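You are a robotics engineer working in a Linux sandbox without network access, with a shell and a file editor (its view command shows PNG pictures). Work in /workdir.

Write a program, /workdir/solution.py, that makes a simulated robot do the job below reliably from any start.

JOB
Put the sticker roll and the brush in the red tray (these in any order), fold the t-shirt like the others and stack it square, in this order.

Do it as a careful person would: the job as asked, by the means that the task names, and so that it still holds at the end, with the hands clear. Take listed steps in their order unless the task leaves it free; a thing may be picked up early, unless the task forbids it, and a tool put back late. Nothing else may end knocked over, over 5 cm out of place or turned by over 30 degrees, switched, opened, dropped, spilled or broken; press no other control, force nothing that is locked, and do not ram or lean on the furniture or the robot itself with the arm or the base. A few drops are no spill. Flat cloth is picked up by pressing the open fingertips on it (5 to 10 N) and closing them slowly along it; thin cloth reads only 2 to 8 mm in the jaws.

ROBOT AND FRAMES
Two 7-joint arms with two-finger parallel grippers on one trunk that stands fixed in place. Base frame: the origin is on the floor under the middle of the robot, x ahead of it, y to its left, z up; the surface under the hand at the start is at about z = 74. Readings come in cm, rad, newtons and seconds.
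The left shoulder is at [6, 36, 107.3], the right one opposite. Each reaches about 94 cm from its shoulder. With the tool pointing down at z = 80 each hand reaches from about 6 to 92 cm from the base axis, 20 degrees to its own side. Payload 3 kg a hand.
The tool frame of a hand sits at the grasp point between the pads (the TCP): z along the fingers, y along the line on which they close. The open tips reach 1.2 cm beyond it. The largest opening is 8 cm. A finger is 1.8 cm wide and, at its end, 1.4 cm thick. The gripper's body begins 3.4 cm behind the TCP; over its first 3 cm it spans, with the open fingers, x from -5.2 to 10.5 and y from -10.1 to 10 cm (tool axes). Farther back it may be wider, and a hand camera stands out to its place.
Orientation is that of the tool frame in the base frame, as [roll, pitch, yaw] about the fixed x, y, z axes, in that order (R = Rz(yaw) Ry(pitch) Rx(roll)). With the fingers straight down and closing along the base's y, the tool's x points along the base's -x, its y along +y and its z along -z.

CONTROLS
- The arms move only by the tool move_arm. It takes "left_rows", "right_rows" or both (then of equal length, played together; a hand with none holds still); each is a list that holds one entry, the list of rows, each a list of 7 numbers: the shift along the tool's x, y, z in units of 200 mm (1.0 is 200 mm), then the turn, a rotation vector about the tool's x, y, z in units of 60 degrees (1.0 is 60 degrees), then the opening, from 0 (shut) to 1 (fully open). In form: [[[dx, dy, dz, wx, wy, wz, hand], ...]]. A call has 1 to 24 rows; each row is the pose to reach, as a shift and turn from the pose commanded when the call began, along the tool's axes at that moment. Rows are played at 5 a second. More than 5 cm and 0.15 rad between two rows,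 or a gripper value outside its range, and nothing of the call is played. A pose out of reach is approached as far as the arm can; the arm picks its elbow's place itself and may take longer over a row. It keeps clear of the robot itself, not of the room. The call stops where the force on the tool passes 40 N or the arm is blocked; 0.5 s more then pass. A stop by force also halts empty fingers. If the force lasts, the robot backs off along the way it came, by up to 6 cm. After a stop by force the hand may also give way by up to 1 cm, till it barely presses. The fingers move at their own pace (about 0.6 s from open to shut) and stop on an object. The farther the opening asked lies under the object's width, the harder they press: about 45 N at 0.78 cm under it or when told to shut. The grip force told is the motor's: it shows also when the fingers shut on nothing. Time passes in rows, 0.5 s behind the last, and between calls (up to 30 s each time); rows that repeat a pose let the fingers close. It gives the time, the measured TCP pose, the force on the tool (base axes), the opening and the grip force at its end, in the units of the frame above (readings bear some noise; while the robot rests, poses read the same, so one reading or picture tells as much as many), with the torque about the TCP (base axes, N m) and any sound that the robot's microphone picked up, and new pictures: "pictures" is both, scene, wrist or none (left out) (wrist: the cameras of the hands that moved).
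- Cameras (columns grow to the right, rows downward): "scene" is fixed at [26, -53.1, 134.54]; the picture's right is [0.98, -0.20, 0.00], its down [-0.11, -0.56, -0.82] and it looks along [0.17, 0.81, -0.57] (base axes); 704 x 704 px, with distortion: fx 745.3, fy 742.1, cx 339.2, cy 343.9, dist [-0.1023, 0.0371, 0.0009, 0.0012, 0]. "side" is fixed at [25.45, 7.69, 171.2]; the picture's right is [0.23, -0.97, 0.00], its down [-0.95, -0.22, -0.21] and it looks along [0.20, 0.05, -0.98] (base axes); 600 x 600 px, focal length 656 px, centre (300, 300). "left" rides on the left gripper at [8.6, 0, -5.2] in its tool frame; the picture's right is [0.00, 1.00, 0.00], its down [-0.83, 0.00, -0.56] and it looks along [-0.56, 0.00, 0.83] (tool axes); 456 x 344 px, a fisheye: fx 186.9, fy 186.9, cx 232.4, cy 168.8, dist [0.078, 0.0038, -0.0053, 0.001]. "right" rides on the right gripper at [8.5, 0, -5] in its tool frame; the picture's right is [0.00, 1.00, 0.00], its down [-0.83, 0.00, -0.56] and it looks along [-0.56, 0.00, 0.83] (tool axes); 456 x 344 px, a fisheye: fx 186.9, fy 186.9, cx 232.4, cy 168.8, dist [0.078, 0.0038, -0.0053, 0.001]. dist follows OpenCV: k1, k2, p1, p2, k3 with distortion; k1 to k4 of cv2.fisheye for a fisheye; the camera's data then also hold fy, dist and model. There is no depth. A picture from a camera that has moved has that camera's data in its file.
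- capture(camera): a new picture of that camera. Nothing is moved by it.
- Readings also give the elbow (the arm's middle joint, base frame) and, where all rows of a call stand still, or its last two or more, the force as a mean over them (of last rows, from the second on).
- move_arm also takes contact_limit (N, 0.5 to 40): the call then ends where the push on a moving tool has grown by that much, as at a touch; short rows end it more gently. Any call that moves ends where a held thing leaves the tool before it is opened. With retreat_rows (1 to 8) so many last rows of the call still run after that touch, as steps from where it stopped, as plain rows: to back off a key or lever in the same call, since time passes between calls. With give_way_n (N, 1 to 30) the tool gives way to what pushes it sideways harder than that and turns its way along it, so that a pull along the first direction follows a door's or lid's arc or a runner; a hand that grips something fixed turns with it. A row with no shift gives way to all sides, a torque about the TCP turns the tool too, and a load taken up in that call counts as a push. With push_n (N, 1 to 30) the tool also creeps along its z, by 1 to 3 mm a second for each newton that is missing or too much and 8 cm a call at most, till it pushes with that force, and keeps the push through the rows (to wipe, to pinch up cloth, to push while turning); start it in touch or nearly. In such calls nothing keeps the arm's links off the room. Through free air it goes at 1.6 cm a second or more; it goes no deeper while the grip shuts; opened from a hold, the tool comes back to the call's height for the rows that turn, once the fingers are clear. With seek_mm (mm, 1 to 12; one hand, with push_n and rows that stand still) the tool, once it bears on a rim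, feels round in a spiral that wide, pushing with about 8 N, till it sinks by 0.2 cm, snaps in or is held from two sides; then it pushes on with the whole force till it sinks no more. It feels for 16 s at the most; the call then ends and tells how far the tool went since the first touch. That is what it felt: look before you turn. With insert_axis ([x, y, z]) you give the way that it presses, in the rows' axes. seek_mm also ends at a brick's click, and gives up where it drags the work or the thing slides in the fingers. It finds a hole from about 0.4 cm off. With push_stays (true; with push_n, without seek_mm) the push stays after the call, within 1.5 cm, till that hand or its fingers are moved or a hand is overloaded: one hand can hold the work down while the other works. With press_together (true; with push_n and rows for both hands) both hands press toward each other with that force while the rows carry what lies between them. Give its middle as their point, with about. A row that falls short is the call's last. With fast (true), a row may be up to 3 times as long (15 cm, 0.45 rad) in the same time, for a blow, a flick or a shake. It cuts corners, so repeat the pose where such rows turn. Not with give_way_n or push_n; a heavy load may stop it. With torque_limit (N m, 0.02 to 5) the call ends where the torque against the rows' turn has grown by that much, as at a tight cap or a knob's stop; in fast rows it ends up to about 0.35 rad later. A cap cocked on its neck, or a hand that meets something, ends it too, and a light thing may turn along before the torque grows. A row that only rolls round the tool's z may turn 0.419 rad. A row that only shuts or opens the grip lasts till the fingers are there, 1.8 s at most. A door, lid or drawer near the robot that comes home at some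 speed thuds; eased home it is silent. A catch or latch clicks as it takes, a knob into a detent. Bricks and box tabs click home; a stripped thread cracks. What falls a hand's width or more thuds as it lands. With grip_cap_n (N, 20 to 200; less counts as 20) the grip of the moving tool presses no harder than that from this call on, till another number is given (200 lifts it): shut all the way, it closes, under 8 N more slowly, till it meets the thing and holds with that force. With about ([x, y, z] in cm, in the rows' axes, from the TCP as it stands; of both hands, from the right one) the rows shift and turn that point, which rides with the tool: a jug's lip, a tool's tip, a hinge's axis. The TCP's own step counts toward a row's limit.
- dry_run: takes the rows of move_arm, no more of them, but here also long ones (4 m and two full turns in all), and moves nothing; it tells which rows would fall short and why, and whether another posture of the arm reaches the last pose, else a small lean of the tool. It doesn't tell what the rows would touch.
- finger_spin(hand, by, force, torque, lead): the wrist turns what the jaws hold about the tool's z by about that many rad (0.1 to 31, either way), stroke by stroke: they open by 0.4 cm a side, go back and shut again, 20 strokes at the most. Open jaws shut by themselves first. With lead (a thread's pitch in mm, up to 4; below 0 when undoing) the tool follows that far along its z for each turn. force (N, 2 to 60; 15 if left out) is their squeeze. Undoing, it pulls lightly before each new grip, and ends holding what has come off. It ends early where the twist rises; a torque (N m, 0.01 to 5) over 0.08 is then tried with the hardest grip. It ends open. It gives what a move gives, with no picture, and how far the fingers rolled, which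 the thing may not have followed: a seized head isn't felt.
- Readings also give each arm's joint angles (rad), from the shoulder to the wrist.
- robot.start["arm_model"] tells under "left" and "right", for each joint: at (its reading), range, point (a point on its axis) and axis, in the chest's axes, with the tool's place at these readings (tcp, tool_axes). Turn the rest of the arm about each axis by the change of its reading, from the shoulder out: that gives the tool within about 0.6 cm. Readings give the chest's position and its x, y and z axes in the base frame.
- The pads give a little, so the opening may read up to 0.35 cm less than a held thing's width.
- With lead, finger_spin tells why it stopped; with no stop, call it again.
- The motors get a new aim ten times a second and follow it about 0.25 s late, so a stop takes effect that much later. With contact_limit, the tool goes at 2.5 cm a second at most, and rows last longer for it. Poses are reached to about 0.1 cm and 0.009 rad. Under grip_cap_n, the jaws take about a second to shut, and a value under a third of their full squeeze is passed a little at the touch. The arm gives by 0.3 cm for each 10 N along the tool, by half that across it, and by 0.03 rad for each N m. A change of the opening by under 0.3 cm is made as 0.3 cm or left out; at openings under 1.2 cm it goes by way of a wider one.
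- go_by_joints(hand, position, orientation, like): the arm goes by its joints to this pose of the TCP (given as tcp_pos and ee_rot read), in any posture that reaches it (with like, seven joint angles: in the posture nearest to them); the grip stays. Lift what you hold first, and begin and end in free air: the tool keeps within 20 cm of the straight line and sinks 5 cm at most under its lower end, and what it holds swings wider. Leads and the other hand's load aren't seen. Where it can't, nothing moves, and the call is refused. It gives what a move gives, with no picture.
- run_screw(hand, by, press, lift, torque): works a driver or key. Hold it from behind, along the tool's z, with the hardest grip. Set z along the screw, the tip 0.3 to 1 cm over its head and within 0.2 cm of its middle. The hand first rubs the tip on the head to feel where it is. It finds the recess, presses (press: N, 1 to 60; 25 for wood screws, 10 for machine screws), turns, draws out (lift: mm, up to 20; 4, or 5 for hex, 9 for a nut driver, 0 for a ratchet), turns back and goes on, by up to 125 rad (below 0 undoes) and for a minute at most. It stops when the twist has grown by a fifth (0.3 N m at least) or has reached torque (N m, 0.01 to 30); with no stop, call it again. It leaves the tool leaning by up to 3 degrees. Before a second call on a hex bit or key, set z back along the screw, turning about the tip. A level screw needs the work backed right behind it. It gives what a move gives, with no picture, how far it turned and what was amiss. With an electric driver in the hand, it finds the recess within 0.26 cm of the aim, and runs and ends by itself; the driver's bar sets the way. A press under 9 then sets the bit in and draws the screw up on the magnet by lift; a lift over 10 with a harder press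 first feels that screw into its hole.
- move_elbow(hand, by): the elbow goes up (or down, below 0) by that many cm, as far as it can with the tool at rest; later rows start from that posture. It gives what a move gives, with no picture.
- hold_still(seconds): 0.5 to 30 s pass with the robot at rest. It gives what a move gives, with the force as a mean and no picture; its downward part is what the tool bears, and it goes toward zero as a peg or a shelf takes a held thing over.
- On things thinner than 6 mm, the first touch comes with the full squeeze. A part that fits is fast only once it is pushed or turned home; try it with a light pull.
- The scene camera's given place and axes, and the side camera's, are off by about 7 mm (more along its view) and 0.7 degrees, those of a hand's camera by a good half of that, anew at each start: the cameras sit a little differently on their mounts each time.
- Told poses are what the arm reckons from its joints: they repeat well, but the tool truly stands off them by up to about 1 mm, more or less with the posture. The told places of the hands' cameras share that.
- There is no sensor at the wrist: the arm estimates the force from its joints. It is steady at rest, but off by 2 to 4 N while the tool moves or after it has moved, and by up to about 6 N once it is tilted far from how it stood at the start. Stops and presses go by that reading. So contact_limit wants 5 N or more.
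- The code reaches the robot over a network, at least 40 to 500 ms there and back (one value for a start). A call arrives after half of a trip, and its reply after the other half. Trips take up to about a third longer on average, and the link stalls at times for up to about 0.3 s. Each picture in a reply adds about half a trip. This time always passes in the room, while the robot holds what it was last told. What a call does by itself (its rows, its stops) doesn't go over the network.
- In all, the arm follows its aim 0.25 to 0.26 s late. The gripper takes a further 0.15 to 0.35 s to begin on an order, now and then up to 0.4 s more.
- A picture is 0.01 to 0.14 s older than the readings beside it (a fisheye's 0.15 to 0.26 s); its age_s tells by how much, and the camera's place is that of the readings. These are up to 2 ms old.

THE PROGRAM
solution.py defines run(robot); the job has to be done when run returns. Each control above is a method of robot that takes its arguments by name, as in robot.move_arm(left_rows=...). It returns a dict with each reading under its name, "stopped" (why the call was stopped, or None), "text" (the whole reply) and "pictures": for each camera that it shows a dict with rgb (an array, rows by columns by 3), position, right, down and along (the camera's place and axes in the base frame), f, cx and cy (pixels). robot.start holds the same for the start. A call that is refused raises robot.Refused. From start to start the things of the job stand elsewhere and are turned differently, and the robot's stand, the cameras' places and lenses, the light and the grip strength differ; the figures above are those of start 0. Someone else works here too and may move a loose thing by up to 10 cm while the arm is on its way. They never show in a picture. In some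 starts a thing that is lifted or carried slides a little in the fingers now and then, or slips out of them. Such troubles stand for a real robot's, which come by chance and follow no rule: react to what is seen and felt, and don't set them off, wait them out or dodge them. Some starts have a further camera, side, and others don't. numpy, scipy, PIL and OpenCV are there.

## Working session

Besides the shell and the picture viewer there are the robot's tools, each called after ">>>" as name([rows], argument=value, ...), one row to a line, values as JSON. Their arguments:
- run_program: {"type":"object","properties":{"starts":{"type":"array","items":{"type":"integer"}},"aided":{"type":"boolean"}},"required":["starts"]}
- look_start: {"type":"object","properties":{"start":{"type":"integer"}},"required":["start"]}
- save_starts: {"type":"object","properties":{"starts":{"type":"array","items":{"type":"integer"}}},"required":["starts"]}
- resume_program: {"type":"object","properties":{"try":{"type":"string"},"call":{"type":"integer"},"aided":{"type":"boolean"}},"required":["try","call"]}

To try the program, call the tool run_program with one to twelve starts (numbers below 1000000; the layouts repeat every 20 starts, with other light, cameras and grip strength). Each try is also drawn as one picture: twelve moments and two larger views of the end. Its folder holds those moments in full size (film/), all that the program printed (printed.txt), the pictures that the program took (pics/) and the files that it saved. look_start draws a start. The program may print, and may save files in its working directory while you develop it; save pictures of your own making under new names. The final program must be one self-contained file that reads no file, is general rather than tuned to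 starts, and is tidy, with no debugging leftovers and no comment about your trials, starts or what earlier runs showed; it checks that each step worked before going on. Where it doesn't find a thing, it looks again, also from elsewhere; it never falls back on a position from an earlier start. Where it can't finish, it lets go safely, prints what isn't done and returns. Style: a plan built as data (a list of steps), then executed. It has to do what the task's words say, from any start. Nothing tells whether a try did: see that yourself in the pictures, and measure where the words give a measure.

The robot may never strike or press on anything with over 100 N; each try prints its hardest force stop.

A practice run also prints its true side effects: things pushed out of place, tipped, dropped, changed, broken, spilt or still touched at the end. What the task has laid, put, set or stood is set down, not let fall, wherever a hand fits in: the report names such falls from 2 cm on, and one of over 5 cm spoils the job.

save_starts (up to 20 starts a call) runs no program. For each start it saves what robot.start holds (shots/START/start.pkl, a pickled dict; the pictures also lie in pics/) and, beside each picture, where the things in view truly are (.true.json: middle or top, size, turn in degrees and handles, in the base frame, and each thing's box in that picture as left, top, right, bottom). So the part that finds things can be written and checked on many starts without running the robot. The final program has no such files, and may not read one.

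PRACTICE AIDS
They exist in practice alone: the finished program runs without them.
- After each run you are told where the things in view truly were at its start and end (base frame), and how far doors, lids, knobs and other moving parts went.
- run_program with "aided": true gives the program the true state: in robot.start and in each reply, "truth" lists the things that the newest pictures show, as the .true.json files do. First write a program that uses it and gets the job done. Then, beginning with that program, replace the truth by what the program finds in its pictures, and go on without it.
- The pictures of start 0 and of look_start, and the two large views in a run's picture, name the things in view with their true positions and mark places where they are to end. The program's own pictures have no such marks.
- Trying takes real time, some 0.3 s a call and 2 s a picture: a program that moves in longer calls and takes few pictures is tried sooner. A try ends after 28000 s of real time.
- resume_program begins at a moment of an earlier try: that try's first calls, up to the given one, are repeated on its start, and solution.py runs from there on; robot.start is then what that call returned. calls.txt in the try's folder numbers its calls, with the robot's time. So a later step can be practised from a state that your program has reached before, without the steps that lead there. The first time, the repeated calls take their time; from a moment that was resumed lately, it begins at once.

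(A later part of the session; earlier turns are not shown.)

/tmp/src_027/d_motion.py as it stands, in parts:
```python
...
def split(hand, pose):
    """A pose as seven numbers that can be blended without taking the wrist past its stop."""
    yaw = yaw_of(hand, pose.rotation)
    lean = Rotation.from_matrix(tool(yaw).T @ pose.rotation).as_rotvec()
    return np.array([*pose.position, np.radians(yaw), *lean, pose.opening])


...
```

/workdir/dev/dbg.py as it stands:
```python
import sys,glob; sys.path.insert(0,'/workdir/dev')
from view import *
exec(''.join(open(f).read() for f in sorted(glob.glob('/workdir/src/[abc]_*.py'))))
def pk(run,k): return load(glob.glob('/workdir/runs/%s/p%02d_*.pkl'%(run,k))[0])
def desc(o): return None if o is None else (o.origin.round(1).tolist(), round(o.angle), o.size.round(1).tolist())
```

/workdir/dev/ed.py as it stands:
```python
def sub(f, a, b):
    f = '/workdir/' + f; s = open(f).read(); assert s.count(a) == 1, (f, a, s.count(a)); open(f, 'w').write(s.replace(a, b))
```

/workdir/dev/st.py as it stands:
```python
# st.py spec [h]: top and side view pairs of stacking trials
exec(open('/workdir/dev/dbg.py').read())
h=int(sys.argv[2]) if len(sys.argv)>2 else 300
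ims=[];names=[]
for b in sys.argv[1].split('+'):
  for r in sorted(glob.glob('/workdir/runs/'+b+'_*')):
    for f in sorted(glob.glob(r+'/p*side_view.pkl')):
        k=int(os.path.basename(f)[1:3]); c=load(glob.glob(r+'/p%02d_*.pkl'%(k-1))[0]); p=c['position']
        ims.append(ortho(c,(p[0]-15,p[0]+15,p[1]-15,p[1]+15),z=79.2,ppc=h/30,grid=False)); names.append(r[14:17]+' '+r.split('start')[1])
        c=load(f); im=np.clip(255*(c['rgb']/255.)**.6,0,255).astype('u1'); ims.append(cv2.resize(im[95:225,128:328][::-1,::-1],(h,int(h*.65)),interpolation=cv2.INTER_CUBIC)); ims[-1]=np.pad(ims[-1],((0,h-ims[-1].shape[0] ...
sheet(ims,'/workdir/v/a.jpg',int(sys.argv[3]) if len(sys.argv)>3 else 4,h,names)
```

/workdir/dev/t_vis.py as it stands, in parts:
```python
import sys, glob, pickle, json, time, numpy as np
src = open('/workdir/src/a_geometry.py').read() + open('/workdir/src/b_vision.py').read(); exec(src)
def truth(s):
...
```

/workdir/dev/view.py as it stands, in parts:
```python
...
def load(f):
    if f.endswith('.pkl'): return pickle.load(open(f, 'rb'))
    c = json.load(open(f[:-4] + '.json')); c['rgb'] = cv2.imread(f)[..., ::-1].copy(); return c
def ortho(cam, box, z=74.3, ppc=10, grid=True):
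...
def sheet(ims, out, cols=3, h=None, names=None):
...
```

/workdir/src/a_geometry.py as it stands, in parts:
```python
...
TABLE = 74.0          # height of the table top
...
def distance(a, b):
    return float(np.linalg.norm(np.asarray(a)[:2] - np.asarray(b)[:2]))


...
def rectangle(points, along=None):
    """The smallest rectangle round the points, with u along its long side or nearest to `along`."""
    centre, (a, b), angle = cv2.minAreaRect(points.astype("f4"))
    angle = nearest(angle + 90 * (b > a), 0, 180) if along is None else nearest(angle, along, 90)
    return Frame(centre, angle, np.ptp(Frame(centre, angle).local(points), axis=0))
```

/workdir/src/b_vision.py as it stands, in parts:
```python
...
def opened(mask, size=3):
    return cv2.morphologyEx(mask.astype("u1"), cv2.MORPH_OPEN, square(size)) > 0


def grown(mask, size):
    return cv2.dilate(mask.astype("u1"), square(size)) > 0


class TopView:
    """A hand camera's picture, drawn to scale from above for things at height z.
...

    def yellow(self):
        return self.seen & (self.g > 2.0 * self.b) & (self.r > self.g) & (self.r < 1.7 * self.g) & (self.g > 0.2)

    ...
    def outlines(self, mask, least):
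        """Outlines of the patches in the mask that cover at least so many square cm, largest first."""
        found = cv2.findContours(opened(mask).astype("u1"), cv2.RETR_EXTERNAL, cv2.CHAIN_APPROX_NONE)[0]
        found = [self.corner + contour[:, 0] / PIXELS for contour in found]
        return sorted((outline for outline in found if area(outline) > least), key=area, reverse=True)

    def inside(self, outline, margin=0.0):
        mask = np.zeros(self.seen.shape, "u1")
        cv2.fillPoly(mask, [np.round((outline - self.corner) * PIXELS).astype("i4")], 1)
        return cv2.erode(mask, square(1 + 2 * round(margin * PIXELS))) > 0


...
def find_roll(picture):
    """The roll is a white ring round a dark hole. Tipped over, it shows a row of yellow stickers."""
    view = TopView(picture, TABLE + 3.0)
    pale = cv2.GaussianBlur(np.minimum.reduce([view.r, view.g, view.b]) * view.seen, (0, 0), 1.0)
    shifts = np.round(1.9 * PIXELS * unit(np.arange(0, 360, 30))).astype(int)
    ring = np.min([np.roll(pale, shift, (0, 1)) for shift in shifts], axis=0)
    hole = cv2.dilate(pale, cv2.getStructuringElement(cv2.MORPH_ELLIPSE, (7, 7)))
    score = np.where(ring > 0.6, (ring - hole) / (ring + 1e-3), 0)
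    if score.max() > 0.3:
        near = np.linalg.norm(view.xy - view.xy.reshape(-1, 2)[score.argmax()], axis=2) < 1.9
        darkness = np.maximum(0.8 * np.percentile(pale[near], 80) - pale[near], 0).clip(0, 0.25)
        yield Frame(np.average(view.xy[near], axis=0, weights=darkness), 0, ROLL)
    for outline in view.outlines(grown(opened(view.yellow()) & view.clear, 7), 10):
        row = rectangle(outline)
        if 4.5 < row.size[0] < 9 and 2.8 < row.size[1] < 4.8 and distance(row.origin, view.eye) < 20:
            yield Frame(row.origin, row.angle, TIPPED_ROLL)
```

>>> run_program(starts=[241,243,246,249,252,253,256,257,244,248,251,255], aided=true)

```text
start 241: the program ran to its end; ended at 475 s after 205 calls; force stops 0; side effects: none; picture: runs/028_start241/film.png
truly, at the start (base frame, cm): sticker roll middle [58.7, 4.5, 75.5], turned 97.0 degrees; red tray top [43.0, 13.0, 74.4], turned 90.0 degrees; brush middle [59.5, 21.5, 75.2], turned -55.0 degrees; teal t-shirt middle [60.9, -23.0, 74.2], its own corners (two of the hem, then the upper outer ends) [[34.9, -41.2, 74.2], [34.9, -4.8, 74.3], [73.6, 4.5, 74.3], [73.6, -50.5, 74.3]], the middle of its top edge [83.3, -23.0, 74.2], 100% lying open; red tray middle [43.0, 13.0, 75.5], turned -90.0 degrees; folded teal t-shirt middle [48.6, -61.2, 77.1], turned -97.0 degrees; box lid middle [91.0, 29.0, 84.2], turned -86.0 degrees; folded teal t-shirt middle [49.5, -61.6, 75.0], turned -100.0 degrees
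truly, at the end (base frame, cm): sticker roll middle [42.6, 18.2, 76.9], turned -59.0 degrees; red tray top [43.0, 13.1, 74.4], turned 90.0 degrees; brush middle [43.2, 10.1, 75.6], turned 0.0 degrees; teal t-shirt middle [47.7, -61.4, 79.1], its own corners (two of the hem, then the upper outer ends) [[60.6, -58.9, 79.1], [60.1, -68.4, 79.1], [50.9, -55.7, 79.5], [48.3, -68.3, 79.1]], the middle of its top edge [58.7, -64.8, 78.8], 28% lying open; red tray middle [43.0, 13.1, 75.5], turned -90.0 degrees; folded teal t-shirt middle [48.6, -61.2, 77.1], turned -98.0 degrees; folded teal t-shirt middle [49.5, -61.6, 75.0], turned -100.0 degrees; box lid middle [91.0, 29.0, 84.2], turned -86.0 degrees
1; tipped 0.36/0.34 0.38/0.35 reach 0 [50.  20.6]; 0.44/0.66 alved -1 [25.  20.5]; 0.78/0.64 ce_up -178 [24.8 20.8]; ed_up -9 [24.2 21. ]; 0.39 cr 29 cr 28 Trying to smooth it: 28 square cm of the top are still creased
cr 23 [c-2.0 s-5 [1.1 0.3] [1.2 1.3] cr21] Done

start 243: the program ran to its end; ended at 430 s after 186 calls; force stops 0; side effects: sticker roll was let fall 5 cm into its place; picture: runs/028_start243/film.png
truly, at the start (base frame, cm): sticker roll middle [58.1, 14.9, 75.5], turned 82.0 degrees; red tray top [43.0, 18.0, 74.4], turned 90.0 degrees; brush middle [74.8, 15.4, 75.2], turned -83.0 degrees; teal t-shirt middle [60.9, -18.0, 74.2], its own corners (two of the hem, then the upper outer ends) [[34.9, -36.2, 74.2], [34.9, 0.2, 74.3], [73.6, 9.5, 74.3], [73.6, -45.5, 74.3]], the middle of its top edge [83.3, -18.0, 74.2], 100% lying open; red tray middle [43.0, 18.0, 75.5], turned -90.0 degrees; folded teal t-shirt middle [46.3, -50.6, 77.1], turned -92.0 degrees; box lid middle [91.0, 34.0, 84.2], turned -86.0 degrees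; folded teal t-shirt middle [47.2, -50.4, 75.0], turned -94.0 degrees; shoe box middle [91.0, 34.0, 79.8], turned -86.0 degrees
truly, at the end (base frame, cm): sticker roll middle [42.4, 21.5, 77.0], turned -45.0 degrees; red tray top [43.0, 18.0, 74.4], turned 90.0 degrees; brush middle [43.1, 15.0, 75.6], turned 0.0 degrees; teal t-shirt middle [45.9, -50.5, 79.2], its own corners (two of the hem, then the upper outer ends) [[57.6, -45.7, 79.2], [58.4, -54.2, 79.1], [48.9, -44.7, 79.6], [48.7, -55.8, 79.1]], the middle of its top edge [57.7, -50.7, 79.4], 27% lying open; red tray middle [43.0, 18.0, 75.5], turned -90.0 degrees; folded teal t-shirt middle [46.0, -50.6, 77.1], turned -92.0 degrees; folded teal t-shirt middle [47.2, -50.4, 75.0], turned -94.0 degrees; box lid middle [91.0, 34.0, 84.2], turned -86.0 degrees
2; SHORT 41.6 stopped in row 9 (left hand): the held thing left the tool; the commanded pose is now the measured one reach [('l', [62.0, 14.0, 82.0], [41.0, 15.0, 82.0])]
Trying to put the brush in the tray: the arm was stopped (stopped in row 9 (left hand): the held thing left the tool; the commanded pose is now the measured one)
tipped 0.32/0.32 0.32/0.32 reach 0 [49.8 20.5]; 0.68/0.43 alved 2 [24.5 20.6]; 0.83/0.61 ce_up -178 [25.2 20.9]; ed_up -4 [24.9 21. ]; 0.50 cr 49 cr 8 [c0.1 s2 [1.5 0.8] [0.9 0.2] cr8] Done

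start 246: the program ran to its end; ended at 422 s after 202 calls; force stops 0; side effects: none; picture: runs/028_start246/film.png
truly, at the start (base frame, cm): sticker roll middle [53.6, 15.4, 75.5], turned 80.0 degrees; red tray top [38.0, 28.0, 74.4], turned 90.0 degrees; brush middle [62.7, 35.1, 75.2], turned -139.0 degrees; teal t-shirt middle [55.9, -8.0, 74.2], its own corners (two of the hem, then the upper outer ends) [[29.9, -26.2, 74.2], [29.9, 10.2, 74.3], [68.6, 19.5, 74.3], [68.6, -35.5, 74.3]], the middle of its top edge [78.3, -8.0, 74.2], 100% lying open; red tray middle [38.0, 28.0, 75.5], turned -90.0 degrees
truly, at the end (base frame, cm): sticker roll middle [38.2, 31.8, 77.0], turned 0.0 degrees; red tray top [38.0, 28.0, 74.4], turned 90.0 degrees; brush middle [37.9, 25.3, 75.6], turned -180.0 degrees; teal t-shirt middle [43.7, -44.3, 79.1], its own corners (two of the hem, then the upper outer ends) [[56.1, -39.6, 79.3], [56.5, -49.6, 79.1], [46.4, -39.0, 79.5], [45.2, -50.8, 79.1]], the middle of its top edge [55.4, -43.8, 79.0], 28% lying open; red tray middle [38.0, 28.0, 75.5], turned -90.0 degrees; box lid middle [86.0, 44.0, 84.2], turned -86.0 degrees
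1; tipped 0.48/0.38 0.38/0.38 reach 0 [49.9 20.9]; 0.46/0.61 alved 2 [24.7 21.4]; 0.68/0.76 ce_up -174 [24.8 21.1]; ed_up -2 [24.5 21.1]; 0.38 cr 61 cr 5 [c0.5 s0 [1.4 0.6] [0.8 0.1] cr6] Done

start 249: the program ran to its end; ended at 387 s after 186 calls; force stops 0; side effects: none; picture: runs/028_start249/film.png
truly, at the start (base frame, cm): sticker roll middle [36.0, 33.6, 75.5], turned 97.0 degrees; red tray top [33.0, 18.0, 74.4], turned 90.0 degrees; brush middle [55.9, 21.9, 75.2], turned 162.0 degrees; teal t-shirt middle [50.9, -18.0, 74.2], its own corners (two of the hem, then the upper outer ends) [[24.9, -36.2, 74.2], [24.9, 0.2, 74.3], [63.6, 9.5, 74.3], [63.6, -45.4, 74.3]], the middle of its top edge [73.3, -18.0, 74.2], 100% lying open; box lid middle [81.0, 34.0, 84.2], turned -86.0 degrees; shoe box middle [81.0, 34.0, 79.8], turned -86.0 degrees; red tray middle [33.0, 18.0, 75.5], turned -90.0 degrees
truly, at the end (base frame, cm): sticker roll middle [33.1, 20.5, 75.9], turned 76.0 degrees; red tray top [33.0, 18.0, 74.4], turned 90.0 degrees; brush middle [33.0, 14.7, 75.6], turned -180.0 degrees; teal t-shirt middle [36.8, -58.2, 79.2], its own corners (two of the hem, then the upper outer ends) [[48.6, -52.9, 78.5], [49.3, -61.2, 78.3], [38.4, -52.0, 79.5], [39.3, -63.8, 79.1]], the middle of its top edge [48.3, -57.1, 78.7], 27% lying open; red tray middle [33.0, 18.0, 75.5], turned -90.0 degrees; folded teal t-shirt middle [36.3, -57.9, 77.1], turned -84.0 degrees; folded teal t-shirt middle [38.6, -56.9, 75.0], turned -85.0 degrees; box lid middle [81.0, 34.0, 84.2], turned -86.0 degrees; shoe box middle [81.0, 34.0, 79.8], turned -86.0 degrees
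; 0.46/0.38 0.30/0.41 reach -1 [49.6 20.5]; 0.43/0.62 alved 0 [24.9 21.6]; 0.84/0.84 ce_up -177 [24.4 20.8]; ed_up 9 [23.9 21.1]; 0.46 cr 33 cr 20 [c-2.8 s-6 [ 0.7 -0.3] [1.  1.3] cr20] [c-1.0 s-2 [0.6 0.1] [1.  0.3] cr11] Done

start 252: the program ran to its end; ended at 423 s after 185 calls; force stops 0; side effects: none; picture: runs/028_start252/film.png
truly, at the start (base frame, cm): sticker roll middle [51.2, 10.7, 75.5], turned 172.0 degrees; red tray top [33.0, 13.0, 74.4], turned 90.0 degrees; brush middle [46.0, 20.5, 75.2], turned -118.0 degrees; teal t-shirt middle [50.9, -23.0, 74.2], its own corners (two of the hem, then the upper outer ends) [[24.9, -41.2, 74.2], [24.9, -4.8, 74.3], [63.6, 4.5, 74.3], [63.6, -50.5, 74.3]], the middle of its top edge [73.3, -23.0, 74.2], 100% lying open; red tray middle [33.0, 13.0, 75.5], turned -90.0 degrees; box lid middle [81.0, 29.0, 84.2], turned -86.0 degrees; shoe box middle [81.0, 29.0, 79.8], turned -86.0 degrees
truly, at the end (base frame, cm): sticker roll middle [33.1, 10.6, 75.9], turned 152.0 degrees; red tray top [33.0, 13.0, 74.4], turned 90.0 degrees; brush middle [33.2, 16.1, 75.6], turned 0.0 degrees; teal t-shirt middle [40.9, -63.7, 79.1], its own corners (two of the hem, then the upper outer ends) [[52.8, -58.3, 79.0], [53.1, -68.4, 79.1], [43.8, -57.8, 79.5], [42.8, -70.0, 79.1]], the middle of its top edge [52.8, -63.8, 78.9], 28% lying open; red tray middle [33.0, 13.0, 75.5], turned -90.0 degrees; box lid middle [81.0, 29.0, 84.2], turned -86.0 degrees; folded teal t-shirt middle [41.7, -63.8, 77.1], turned -89.0 degrees; folded teal t-shirt middle [42.7, -63.4, 75.0], turned -91.0 degrees; shoe box middle [81.0, 29.0, 79.8], turned -86.0 degrees
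; 0.35/0.39 0.31/0.39 reach 0 [49.5 20.7]; 0.46/0.53 alved 0 [24.9 21.3]; 0.73/0.73 ce_up 178 [24.9 20.9]; ed_up 2 [24.2 21. ]; 0.39 cr 26 cr 16 [c-2.6 s-6 [1.5 0.2] [1.3 1.6] cr15] [c-0.9 s-2 [1.1 1.1] [1.1 0.1] cr12] Done

start 253: the program ran to its end; ended at 422 s after 239 calls; force stops 0; side effects: none; picture: runs/028_start253/film.png
truly, at the start (base frame, cm): sticker roll middle [49.3, 17.8, 75.5], turned 119.0 degrees; red tray top [33.0, 23.0, 74.4], turned 90.0 degrees; brush middle [49.6, 35.6, 75.2], turned 87.0 degrees; teal t-shirt middle [50.9, -13.0, 74.2], its own corners (two of the hem, then the upper outer ends) [[24.9, -31.2, 74.2], [24.9, 5.2, 74.3], [63.6, 14.5, 74.3], [63.6, -40.4, 74.3]], the middle of its top edge [73.3, -13.0, 74.2], 100% lying open; box lid middle [81.0, 39.0, 84.2], turned -86.0 degrees; red tray middle [33.0, 23.0, 75.5], turned -90.0 degrees; shoe box middle [81.0, 39.0, 79.8], turned -86.0 degrees
truly, at the end (base frame, cm): sticker roll middle [33.3, 25.8, 77.0], turned -47.0 degrees; red tray top [33.0, 23.0, 74.4], turned 90.0 degrees; brush middle [33.0, 19.7, 75.6], turned -179.0 degrees; teal t-shirt middle [45.8, -56.7, 79.1], its own corners (two of the hem, then the upper outer ends) [[57.3, -51.5, 79.2], [58.8, -58.9, 79.0], [47.6, -50.4, 79.6], [48.3, -62.4, 79.2]], the middle of its top edge [57.3, -54.3, 79.7], 28% lying open; red tray middle [33.0, 23.0, 75.5], turned -90.0 degrees; folded teal t-shirt middle [46.5, -56.7, 77.1], turned -81.0 degrees; folded teal t-shirt middle [47.6, -55.5, 75.0], turned -83.0 degrees; box lid middle [81.0, 39.0, 84.2], turned -86.0 degrees; shoe box middle [81.0, 39.0, 79.8], turned -86.0 degrees
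1; tipped Trying to put the sticker roll in the tray: the roll is not to be seen
Trying to put the sticker roll in the tray: the roll is not to be seen
Trying to put the sticker roll in the tray: the roll is not to be seen
0.39/0.35 0.23/0.35 reach -1 [49.8 21. ]; 0.59/0.66 alved -1 [24.7 21.3]; 0.74/0.78 ce_up 181 [25.1 20.8]; ed_up 12 [24.8 20.9]; 0.35 cr 22 cr 10 [c1.0 s2 [1.4 0.6] [ 1.  -0.1] cr9] Done

start 256: the program ran to its end; ended at 367 s after 173 calls; force stops 0; side effects: none; picture: runs/028_start256/film.png
truly, at the start (base frame, cm): sticker roll middle [55.2, 2.1, 75.5], turned 109.0 degrees; red tray top [43.0, 13.0, 74.4], turned 90.0 degrees; brush middle [64.2, 23.7, 75.2], turned 21.0 degrees; teal t-shirt middle [60.9, -23.0, 74.2], its own corners (two of the hem, then the upper outer ends) [[34.9, -41.2, 74.2], [34.9, -4.8, 74.3], [73.6, 4.5, 74.3], [73.6, -50.4, 74.3]], the middle of its top edge [83.3, -23.0, 74.2], 100% lying open; red tray middle [43.0, 13.0, 75.5], turned -90.0 degrees; box lid middle [91.0, 29.0, 84.2], turned -86.0 degrees; shoe box middle [91.0, 29.0, 79.8], turned -86.0 degrees
truly, at the end (base frame, cm): sticker roll middle [43.1, 17.0, 75.9], turned 88.0 degrees; red tray top [43.0, 13.0, 74.4], turned 90.0 degrees; brush middle [42.9, 10.1, 75.6], turned 0.0 degrees; teal t-shirt middle [50.7, -65.6, 79.1], its own corners (two of the hem, then the upper outer ends) [[60.3, -56.5, 78.9], [63.6, -63.6, 79.7], [49.8, -59.0, 79.5], [54.2, -70.8, 79.1]], the middle of its top edge [61.9, -61.9, 79.4], 28% lying open; red tray middle [43.0, 13.0, 75.5], turned -90.0 degrees; folded teal t-shirt middle [50.8, -65.0, 77.1], turned -64.0 degrees; folded teal t-shirt middle [51.5, -64.2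, 75.0], turned -66.0 degrees; box lid middle [91.0, 29.0, 84.2], turned -86.0 degrees
; 0.38/0.35 0.35/0.40 reach 1 [49.9 20.7]; 0.45/0.70 alved -1 [24.9 21.3]; 0.80/0.82 ce_up 177 [24.2 20.9]; ed_up 28 [23.6 21.1]; 0.35 cr 10 cr 7 [c-1.4 s-4 [ 1.8 -0.2] [0.5 1.2] cr6] Done

start 257: the program ran to its end; ended at 355 s after 172 calls; force stops 0; side effects: sticker roll was let fall 5 cm into its place; picture: runs/028_start257/film.png
truly, at the start (base frame, cm): sticker roll middle [60.1, 15.4, 75.5], turned 63.0 degrees; red tray top [43.0, 23.0, 74.4], turned 90.0 degrees; brush middle [62.5, 25.3, 75.2], turned 26.0 degrees; teal t-shirt middle [60.9, -13.0, 74.2], its own corners (two of the hem, then the upper outer ends) [[34.9, -31.2, 74.2], [34.9, 5.2, 74.3], [73.6, 14.5, 74.3], [73.6, -40.4, 74.3]], the middle of its top edge [83.3, -13.0, 74.2], 100% lying open; red tray middle [43.0, 23.0, 75.5], turned -90.0 degrees; box lid middle [91.0, 39.0, 84.2], turned -86.0 degrees; shoe box middle [91.0, 39.0, 79.8], turned -86.0 degrees; folded teal t-shirt middle [57.2, -55.8, 77.1], turned -66.0 degrees; folded teal t-shirt middle [57.9, -54.9, 75.0], turned -68.0 degrees
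truly, at the end (base frame, cm): sticker roll middle [42.3, 19.9, 77.0], turned -44.0 degrees; red tray top [43.0, 23.0, 74.4], turned 90.0 degrees; brush middle [42.9, 26.2, 75.6], turned 0.0 degrees; teal t-shirt middle [56.8, -56.9, 79.1], its own corners (two of the hem, then the upper outer ends) [[66.0, -48.5, 79.1], [69.5, -57.1, 78.9], [59.9, -52.9, 79.1], [61.4, -61.2, 79.1]], the middle of its top edge [68.3, -53.4, 78.8], 28% lying open; red tray middle [43.0, 23.0, 75.5], turned -90.0 degrees; folded teal t-shirt middle [56.7, -56.0, 77.1], turned -66.0 degrees; folded teal t-shirt middle [57.9, -54.9, 75.0], turned -68.0 degrees
2; tipped 0.40/0.38 0.45/0.42 reach 0 [49.6 20.9]; 0.43/0.62 alved 0 [24.5 21.4]; 0.77/0.74 ce_up 180 [25.5 20.9]; ed_up 25 [24.7 21.1]; 0.38 cr 18 cr 14 [c-2.0 s-4 [ 1.  -0.3] [1.1 1.6] cr14] Done

start 244: the program ran to its end; ended at 339 s after 180 calls; force stops 0; side effects: none; picture: runs/028_start244/film.png
truly, at the start (base frame, cm): sticker roll middle [56.6, 7.9, 75.5], turned 106.0 degrees; red tray top [43.0, 13.0, 74.4], turned 90.0 degrees; brush middle [59.9, 25.4, 75.2], turned 149.0 degrees; teal t-shirt middle [60.9, -23.0, 74.2], its own corners (two of the hem, then the upper outer ends) [[34.9, -41.2, 74.2], [34.9, -4.8, 74.3], [73.6, 4.5, 74.3], [73.6, -50.5, 74.3]], the middle of its top edge [83.3, -23.0, 74.2], 100% lying open; red tray middle [43.0, 13.0, 75.5], turned -90.0 degrees
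truly, at the end (base frame, cm): sticker roll middle [43.0, 16.9, 75.9], turned 86.0 degrees; red tray top [43.0, 13.0, 74.4], turned 90.0 degrees; brush middle [43.1, 10.2, 75.6], turned -180.0 degrees; teal t-shirt middle [52.3, -66.8, 79.1], its own corners (two of the hem, then the upper outer ends) [[62.5, -58.9, 79.1], [65.4, -66.6, 79.1], [53.1, -60.1, 79.6], [55.5, -72.0, 79.1]], the middle of its top edge [63.6, -62.7, 79.7], 28% lying open; red tray middle [43.0, 13.0, 75.5], turned -90.0 degrees; folded teal t-shirt middle [52.9, -66.1, 77.1], turned -68.0 degrees; folded teal t-shirt middle [53.9, -65.0, 75.0], turned -71.0 degrees; box lid middle [91.0, 29.0, 84.2], turned -86.0 degrees
; 0.34/0.35 0.28/0.35 reach 0 [49.8 20.8]; 0.67/0.60 alved 0 [24.8 21.5]; 0.73/0.82 ce_up 179 [25.4 20.9]; ed_up 23 [24.6 21. ]; 0.35 cr 9 cr 7 [c-0.9 s-2 [1.4 0.1] [1.  0.8] cr8] Done

start 248: the program ran to its end; ended at 394 s after 171 calls; force stops 0; side effects: none; picture: runs/028_start248/film.png
truly, at the start (base frame, cm): sticker roll middle [64.2, 17.0, 75.5], turned 45.0 degrees; red tray top [43.0, 18.0, 74.4], turned 90.0 degrees; brush middle [65.8, 30.6, 75.2], turned -131.0 degrees; teal t-shirt middle [60.9, -18.0, 74.2], its own corners (two of the hem, then the upper outer ends) [[34.9, -36.2, 74.2], [34.9, 0.2, 74.3], [73.6, 9.5, 74.3], [73.6, -45.4, 74.3]], the middle of its top edge [83.3, -18.0, 74.2], 100% lying open; box lid middle [91.0, 34.0, 84.2], turned -86.0 degrees; red tray middle [43.0, 18.0, 75.5], turned -90.0 degrees; shoe box middle [91.0, 34.0, 79.8], turned -86.0 degrees
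truly, at the end (base frame, cm): sticker roll middle [42.9, 22.0, 75.9], turned 24.0 degrees; red tray top [43.0, 18.0, 74.4], turned 90.0 degrees; brush middle [42.9, 14.9, 75.6], turned 180.0 degrees; teal t-shirt middle [53.1, -57.8, 79.1], its own corners (two of the hem, then the upper outer ends) [[64.7, -50.9, 79.4], [65.4, -60.8, 78.8], [55.0, -51.5, 79.8], [56.0, -63.1, 79.1]], the middle of its top edge [64.6, -56.7, 79.6], 28% lying open; red tray middle [43.0, 18.0, 75.5], turned -90.0 degrees; folded teal t-shirt middle [53.5, -58.3, 77.1], turned -86.0 degrees; folded teal t-shirt middle [54.6, -57.6, 75.0], turned -89.0 degrees; box lid middle [91.0, 34.0, 84.2], turned -86.0 degrees
; 0.34/0.36 0.34/0.34 reach -1 [49.8 20.4]; 0.61/0.63 alved 1 [25.  21.5]; 0.70/0.70 ce_up 183 [24.5 21. ]; ed_up 6 [23.6 21.1]; 0.55 cr 30 cr 10 [c1.3 s3 [1.3 0.7] [ 0.7 -0.3] cr11] Done

start 251: the program ran to its end; ended at 345 s after 181 calls; force stops 0; side effects: none; picture: runs/028_start251/film.png
truly, at the start (base frame, cm): sticker roll middle [51.6, 15.4, 75.5], turned 71.0 degrees; red tray top [33.0, 23.0, 74.4], turned 90.0 degrees; brush middle [48.0, 24.9, 75.2], turned -17.0 degrees; teal t-shirt middle [50.9, -13.0, 74.2], its own corners (two of the hem, then the upper outer ends) [[24.9, -31.2, 74.2], [24.9, 5.2, 74.3], [63.6, 14.5, 74.3], [63.6, -40.4, 74.3]], the middle of its top edge [73.3, -13.0, 74.2], 100% lying open; red tray middle [33.0, 23.0, 75.5], turned -90.0 degrees; box lid middle [81.0, 39.0, 84.2], turned -86.0 degrees; shoe box middle [81.0, 39.0, 79.8], turned -86.0 degrees
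truly, at the end (base frame, cm): sticker roll middle [33.3, 25.4, 75.9], turned 48.0 degrees; red tray top [33.0, 23.0, 74.4], turned 90.0 degrees; brush middle [33.2, 19.9, 75.6], turned -1.0 degrees; teal t-shirt middle [36.1, -52.2, 79.1], its own corners (two of the hem, then the upper outer ends) [[47.3, -45.7, 79.1], [48.9, -54.0, 79.1], [37.8, -46.2, 79.6], [39.0, -57.6, 79.1]], the middle of its top edge [47.9, -52.3, 78.9], 28% lying open; red tray middle [33.0, 23.0, 75.5], turned -90.0 degrees; folded teal t-shirt middle [38.4, -52.0, 75.0], turned -87.0 degrees; box lid middle [81.0, 39.0, 84.2], turned -86.0 degrees; shoe box middle [81.0, 39.0, 79.8], turned -86.0 degrees
; touch 75.5; 0.35/0.35 0.30/0.35 reach 0 [49.6 20.9]; 0.54/0.62 alved 1 [25.  21.8]; 0.77/0.75 ce_up -177 [24.3 21.3]; ed_up 3 [24.6 21.6]; 0.40 cr 29 cr 6 [c-0.5 s-3 [0.9 1.7] [ 1.3 -0.3] cr7] Done

start 255: the program ran to its end; ended at 360 s after 173 calls; force stops 0; side effects: none; picture: runs/028_start255/film.png
truly, at the start (base frame, cm): sticker roll middle [51.8, 13.8, 75.5], turned 76.0 degrees; red tray top [33.0, 18.0, 74.4], turned 90.0 degrees; brush middle [49.1, 23.6, 75.2], turned -79.0 degrees; teal t-shirt middle [50.9, -18.0, 74.2], its own corners (two of the hem, then the upper outer ends) [[24.9, -36.2, 74.2], [24.9, 0.2, 74.3], [63.6, 9.5, 74.3], [63.6, -45.5, 74.3]], the middle of its top edge [73.3, -18.0, 74.2], 100% lying open; box lid middle [81.0, 34.0, 84.2], turned -86.0 degrees; shoe box middle [81.0, 34.0, 79.8], turned -86.0 degrees
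truly, at the end (base frame, cm): sticker roll middle [33.1, 20.4, 75.9], turned 56.0 degrees; red tray top [33.0, 18.0, 74.4], turned 90.0 degrees; brush middle [33.0, 14.8, 75.6], turned 0.0 degrees; teal t-shirt middle [39.2, -59.5, 79.1], its own corners (two of the hem, then the upper outer ends) [[51.6, -56.5, 79.2], [51.3, -65.0, 78.8], [42.6, -53.8, 79.5], [40.6, -66.0, 79.1]], the middle of its top edge [51.0, -60.4, 79.0], 28% lying open; red tray middle [33.0, 18.0, 75.5], turned -90.0 degrees; folded teal t-shirt middle [41.1, -60.4, 75.0], turned -101.0 degrees; box lid middle [81.0, 34.0, 84.2], turned -86.0 degrees; shoe box middle [81.0, 34.0, 79.8], turned -86.0 degrees
; 0.35/0.38 0.27/0.38 reach 0 [49.6 20.6]; 0.38/0.54 alved 0 [24.7 21.5]; 0.81/0.81 ce_up -181 [25.3 21. ]; ed_up -10 [25.1 21.3]; 0.38 cr 25 cr 5 [c0.9 s3 [0.9 1. ] [ 1.2 -0.1] cr6] Done
```

```bash
cd /workdir; cat > /tmp/w/rl.py <<'E'
exec(open('/workdir/dev/dbg.py').read())
ims=[];names=[]
for s in (241,246,253,243,257):
    r='/workdir/runs/028_start%d'%s; k=0; last=None
    for f in sorted(glob.glob(r+'/p*.pkl')):
        if not ('locate' in f or 'pick_up' in f): continue
        p=load(f); t=[x for x in p['truth'] if x['name']=='sticker roll']
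        if not t or t[0]['tilt']<30: continue
        c=list(find_roll(p)); x,y,_=t[0]['centre']
        view=TopView(p,TABLE+3.0); rows=[rectangle(o) for o in view.outlines(grown(opened(view.yellow())&view.clear,7),3)]
        print(s,os.path.basename(f)[:7],t[0]['centre'],t[0]['yaw'],'eye',np.round(p['position']).tolist(),[desc(q) for q in c],[q.size.round(1).tolist() for q in rows] if not c else '') if (s!=253 or k<9 or c) else 0
        k+=1
        if k<(9 if s==253 else 4): ims.append(ortho(p,(x-6,x+6,y-6,y+6),z=77,ppc=16,grid=False)); names.append('%d %s %s'%(s,os.path.basename(f)[:5],'ok' if c else ''))
sheet(ims,'/workdir/v/b.jpg',7,192,names)
E
python3 /tmp/w/rl.py; python3 dev/st.py 028 250 6
```

```text
241 p14_loc [58.6, 4.3, 76.6] -45.0 eye [43.0, 13.0, 102.0] [([59.4, 4.3], 0, [5.2, 5.2])] 
241 p15_loc [58.6, 4.3, 76.6] -45.0 eye [59.0, 5.0, 102.0] [([58.0, 5.1], 0, [5.2, 5.2]), ([58.9, 4.2], -45, [5.2, 3.0])] 
241 p16_pic [58.6, 4.3, 76.6] -45.0 eye [52.0, 11.0, 89.0] [([59.7, 3.7], 0, [5.2, 5.2]), ([58.8, 4.7], -45, [5.2, 3.0])] 
241 p17_pic [58.6, 4.3, 76.6] -45.0 eye [53.0, 9.0, 89.0] [([59.5, 3.9], 0, [5.2, 5.2]), ([58.7, 4.7], -45, [5.2, 3.0])] 
241 p18_loc [42.6, 18.2, 76.9] -59.0 eye [43.0, 13.0, 102.0] [([42.9, 18.3], -62, [5.2, 3.0])] 
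241 p19_loc [42.6, 18.2, 76.9] -59.0 eye [43.0, 18.0, 102.0] [([42.9, 18.0], -60, [5.2, 3.0])] 
246 p14_loc [53.1, 15.1, 76.6] -45.0 eye [40.0, 28.0, 102.0] [] []
246 p15_loc [53.1, 15.1, 76.6] -45.0 eye [53.0, 16.0, 102.0] [] [[4.0, 4.0]]
246 p16_loc [53.1, 15.1, 76.6] -45.0 eye [51.0, 33.0, 114.0] [] [[2.3, 2.0], [2.0, 1.8]]
246 p17_loc [53.1, 15.1, 76.6] -45.0 eye [46.0, 41.0, 106.0] [([51.6, 16.1], 0, [5.2, 5.2])] 
246 p18_loc [53.1, 15.1, 76.6] -45.0 eye [51.0, 17.0, 102.0] [([52.8, 15.8], -45, [5.2, 3.0])] 
246 p19_pic [53.1, 15.1, 76.6] -45.0 eye [47.0, 22.0, 89.0] [([53.3, 15.0], -45, [5.2, 3.0])] 
246 p20_pic [53.1, 15.1, 76.6] -45.0 eye [47.0, 22.0, 89.0] [([53.3, 15.1], -45, [5.2, 3.0])] 
246 p21_loc [38.2, 31.8, 77.0] 0.0 eye [40.0, 28.0, 102.0] [([37.7, 32.5], 0, [5.2, 3.0])] 
246 p22_loc [38.2, 31.8, 77.0] 0.0 eye [41.0, 33.0, 102.0] [([38.2, 32.0], 0, [5.2, 3.0])] 
253 p14_loc [48.6, 16.9, 76.6] -45.0 eye [37.0, 20.0, 102.0] [] []
253 p15_loc [48.6, 16.9, 76.6] -45.0 eye [49.0, 17.0, 102.0] [([49.3, 15.7], 0, [5.2, 5.2]), ([48.4, 16.7], -47, [5.2, 3.0])] 
253 p16_pic [48.6, 16.9, 76.6] -45.0 eye [43.0, 21.0, 90.0] [([49.0, 16.4], -45, [5.2, 3.0])] 
253 p17_pic [48.6, 16.9, 76.6] -45.0 eye [43.0, 22.0, 90.0] [([48.2, 17.0], 0, [5.2, 5.2]), ([49.0, 16.3], -45, [5.2, 3.0])] 
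253 p18_pic [48.6, 16.9, 76.6] -45.0 eye [42.0, 22.0, 90.0] [([48.3, 17.1], 0, [5.2, 5.2]), ([49.1, 16.4], -45, [5.2, 3.0])] 
253 p19_loc [33.3, 25.8, 77.0] -47.0 eye [37.0, 20.0, 102.0] [([33.4, 25.6], -45, [5.2, 3.0])] 
253 p20_loc [33.3, 25.8, 77.0] -47.0 eye [39.0, 23.0, 102.0] [] [[4.7, 2.9]]
253 p21_loc [33.3, 25.8, 77.0] -47.0 eye [47.0, 27.0, 114.0] [] []
253 p22_loc [33.3, 25.8, 77.0] -47.0 eye [41.0, 35.0, 106.0] [] [[2.2, 2.0]]
253 p26_loc [33.3, 25.8, 77.0] -47.0 eye [37.0, 20.0, 102.0] [([33.5, 25.6], -51, [5.2, 3.0])] 
253 p33_loc [33.3, 25.8, 77.0] -47.0 eye [38.0, 20.0, 102.0] [([33.5, 25.4], -56, [5.2, 3.0])] 
253 p40_loc [33.3, 25.8, 77.0] -47.0 eye [37.0, 20.0, 102.0] [([33.4, 25.5], -51, [5.2, 3.0])] 
253 p41_loc [33.3, 25.8, 77.0] -47.0 eye [39.0, 23.0, 102.0] [([33.2, 25.4], -45, [5.2, 3.0])] 
243 p17_loc [42.4, 21.5, 77.0] -45.0 eye [43.0, 18.0, 102.0] [([42.8, 21.4], -45, [5.2, 3.0])] 
243 p18_loc [42.4, 21.5, 77.0] -45.0 eye [43.0, 22.0, 102.0] [([42.2, 21.6], -45, [5.2, 3.0])] 
257 p14_loc [42.3, 19.9, 77.0] -44.0 eye [43.0, 23.0, 101.0] [([41.9, 19.9], -45, [5.2, 3.0])] 
257 p15_loc [42.3, 19.9, 77.0] -44.0 eye [42.0, 20.0, 101.0] [([42.1, 20.1], -45, [5.2, 3.0])] 
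```

View /workdir/v/b.jpg

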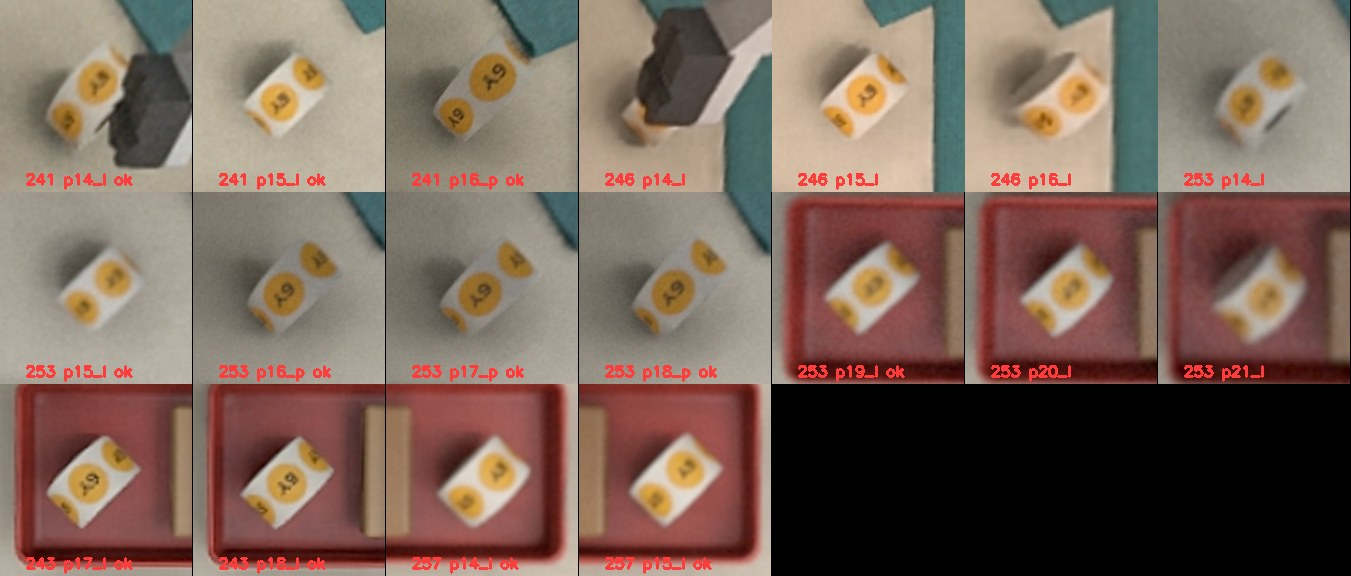

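View /workdir/v/a.jpg

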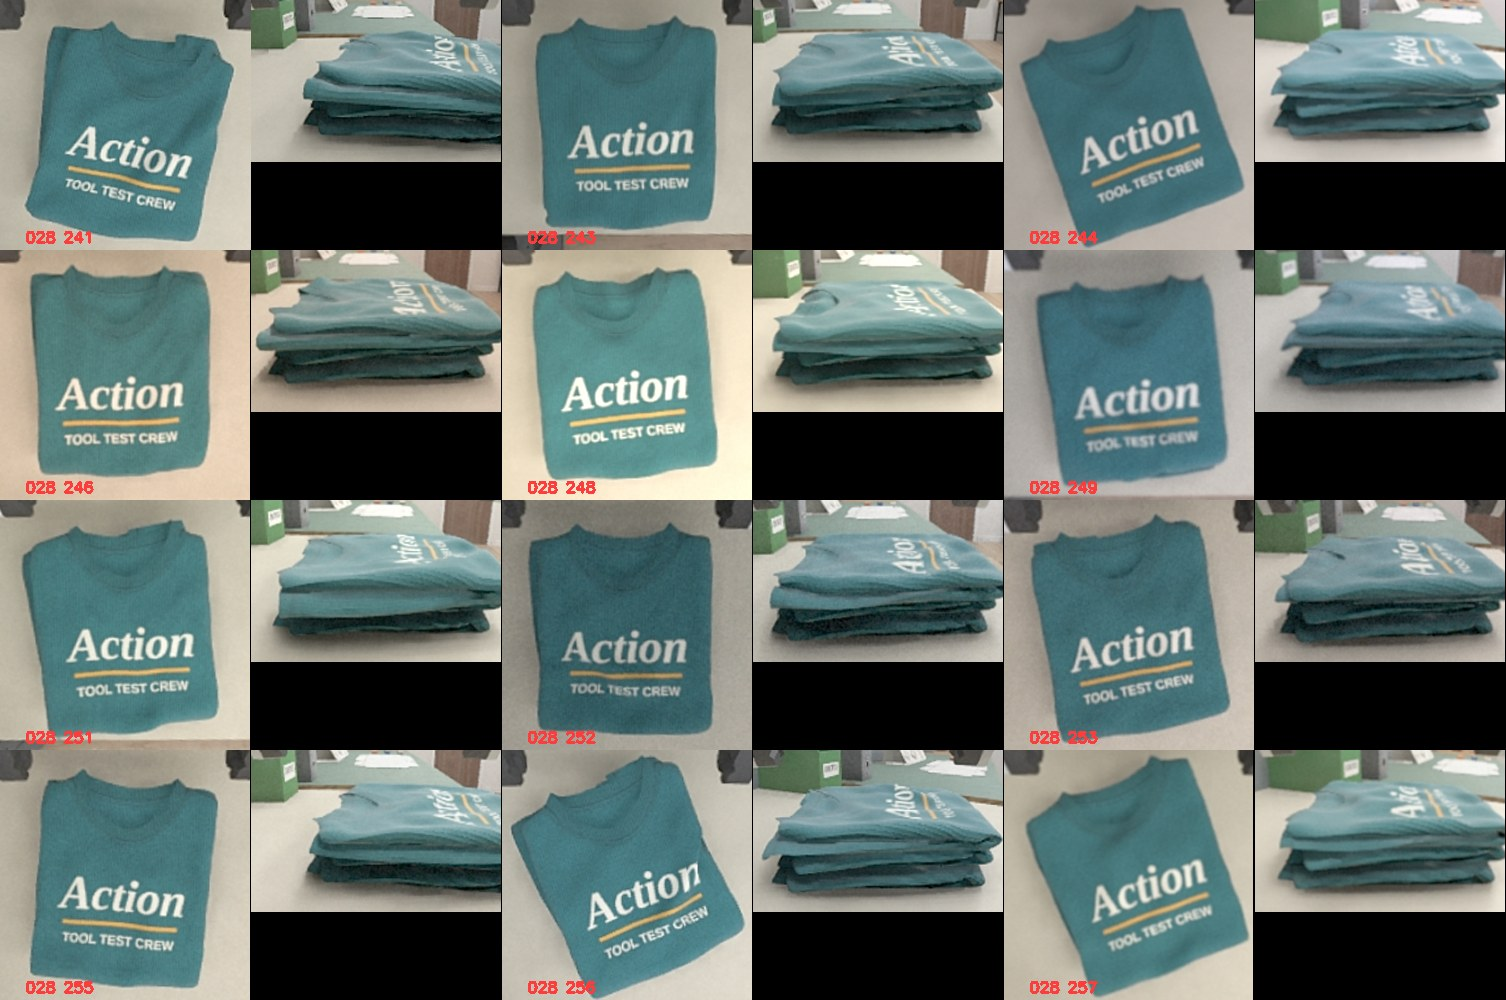

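```bash
cd /workdir; python3 - <<'E'
import sys; sys.path.insert(0,'/workdir/dev')
from ed import sub
B='src/b_vision.py'
sub(B, '''    if score.max() > 0.3:
''', '''    stickers = opened(view.yellow(1.6), 2)
    score[grown(opened(stickers, 5), 7)] = 0
    if score.max() > 0.3:
''')
sub(B, '''    for outline in view.outlines(grown(opened(view.yellow()) & view.clear, 7), 10):
        row = rectangle(outline)
        if 4.5 < row.size[0] < 9 and 2.8 < row.size[1] < 4.8 and distance(row.origin, view.eye) < 20:
''', '''    for outline in view.outlines(grown(stickers & view.clear, 9), 12):
        row = rectangle(outline)
        backing = np.mean(pale[view.inside(outline) & ~stickers] > 0.6)
        if 5 < row.size[0] < 10 and 3 < row.size[1] < 5 and backing > 0.5 and distance(row.origin, view.eye) < 20:
''')
sub(B, '''    def yellow(self):
        return self.seen & (self.g > 2.0 * self.b) &''', '''    def yellow(self, depth=2.0):
        return self.seen & (self.g > depth * self.b) &''')
E
cat > /tmp/w/fp.py <<'E'
exec(open('/workdir/dev/dbg.py').read())
from multiprocessing import Pool
def one(f):
    p=load(f); c=next(find_roll(p),None); t=[x for x in (p.get('truth') or []) if x['name']=='sticker roll']
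    tag=f.split('start')[1][:11]
    if not t: return ('%s no-truth tipped %s'%(tag,desc(c))) if c and c.size[1]<4 else 'n'
    t=t[0]; tip=t['tilt']>30; d=distance(t['centre'],p['position'])
    if c is None: return '%s MISS tip=%s d=%.0f'%(tag,tip,d) if d<13 else 'far'
    e=distance(c.origin,t['centre'])
    if tip!=(c.size[1]<4) or e>(1.0 if 'survey' not in f else 2.5): return '%s WRONG tip=%s %s e=%.1f d=%.0f'%(tag,tip,desc(c),e,d)
    return 'tipok' if tip else 'ok'
fs=[f for r in sorted(glob.glob('/workdir/runs/02[5678]_*')) for f in sorted(glob.glob(r+'/p*.pkl')) if ('survey' in f and int(os.path.basename(f)[1:3])%2) or 'locate' in f or 'pick_up' in f]
out=Pool(2).map(one,fs)
import collections
for k,v in collections.Counter(out).items(): print(v,k)
E
time python3 /tmp/w/fp.py | cut -c1-200 | tail -50
```

```text
322 n
272 ok
46 far
1 241/p15_loc MISS tip=True d=0
29 tipok
1 246/p20_pic MISS tip=True d=9
1 253/p14_loc MISS tip=True d=12
1 253/p22_loc WRONG tip=True ([32.2, 25.7], -54, [5.2, 3.0]) e=1.1 d=12
1 253/p25_loc WRONG tip=True ([34.4, 25.3], -57, [5.2, 3.0]) e=1.2 d=18
1 253/p29_loc WRONG tip=True ([32.2, 25.6], -55, [5.2, 3.0]) e=1.2 d=12
1 253/p32_loc WRONG tip=True ([34.4, 25.4], -58, [5.2, 3.0]) e=1.2 d=18
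1 253/p36_loc WRONG tip=True ([32.3, 25.6], -54, [5.2, 3.0]) e=1.1 d=12
1 253/p39_loc WRONG tip=True ([34.4, 25.3], -59, [5.2, 3.0]) e=1.2 d=18
real	0m48.832s
user	1m29.576s
sys	0m4.209s
```

```bash
cd /workdir; cat > /tmp/w/rl.py <<'E'
exec(open('/workdir/dev/dbg.py').read())
for s,k in ((241,15),(246,20),(253,14),(253,20),(246,19)):
    p=pk('028_start%d'%s,k); view=TopView(p,TABLE+3.0); st=opened(view.yellow(1.6),2)
    pale = cv2.GaussianBlur(np.minimum.reduce([view.r, view.g, view.b]) * view.seen, (0, 0), 1.0)
    print(s,k,[(desc(rectangle(o)),round(float(np.mean(pale[view.inside(o)&~st]>0.6)),2)) for o in view.outlines(grown(st&view.clear,9),5)][:4])
E
python3 /tmp/w/rl.py
```

```text
241 15 [(([59.1, 4.3], -90, [4.8, 4.8]), 0.86)]
246 20 [(([53.5, 15.3], -45, [7.4, 4.5]), 0.5)]
253 14 []
253 20 [(([33.3, 25.5], -46, [7.1, 3.8]), 0.6)]
246 19 [(([53.6, 15.2], -45, [7.7, 4.5]), 0.51)]
```

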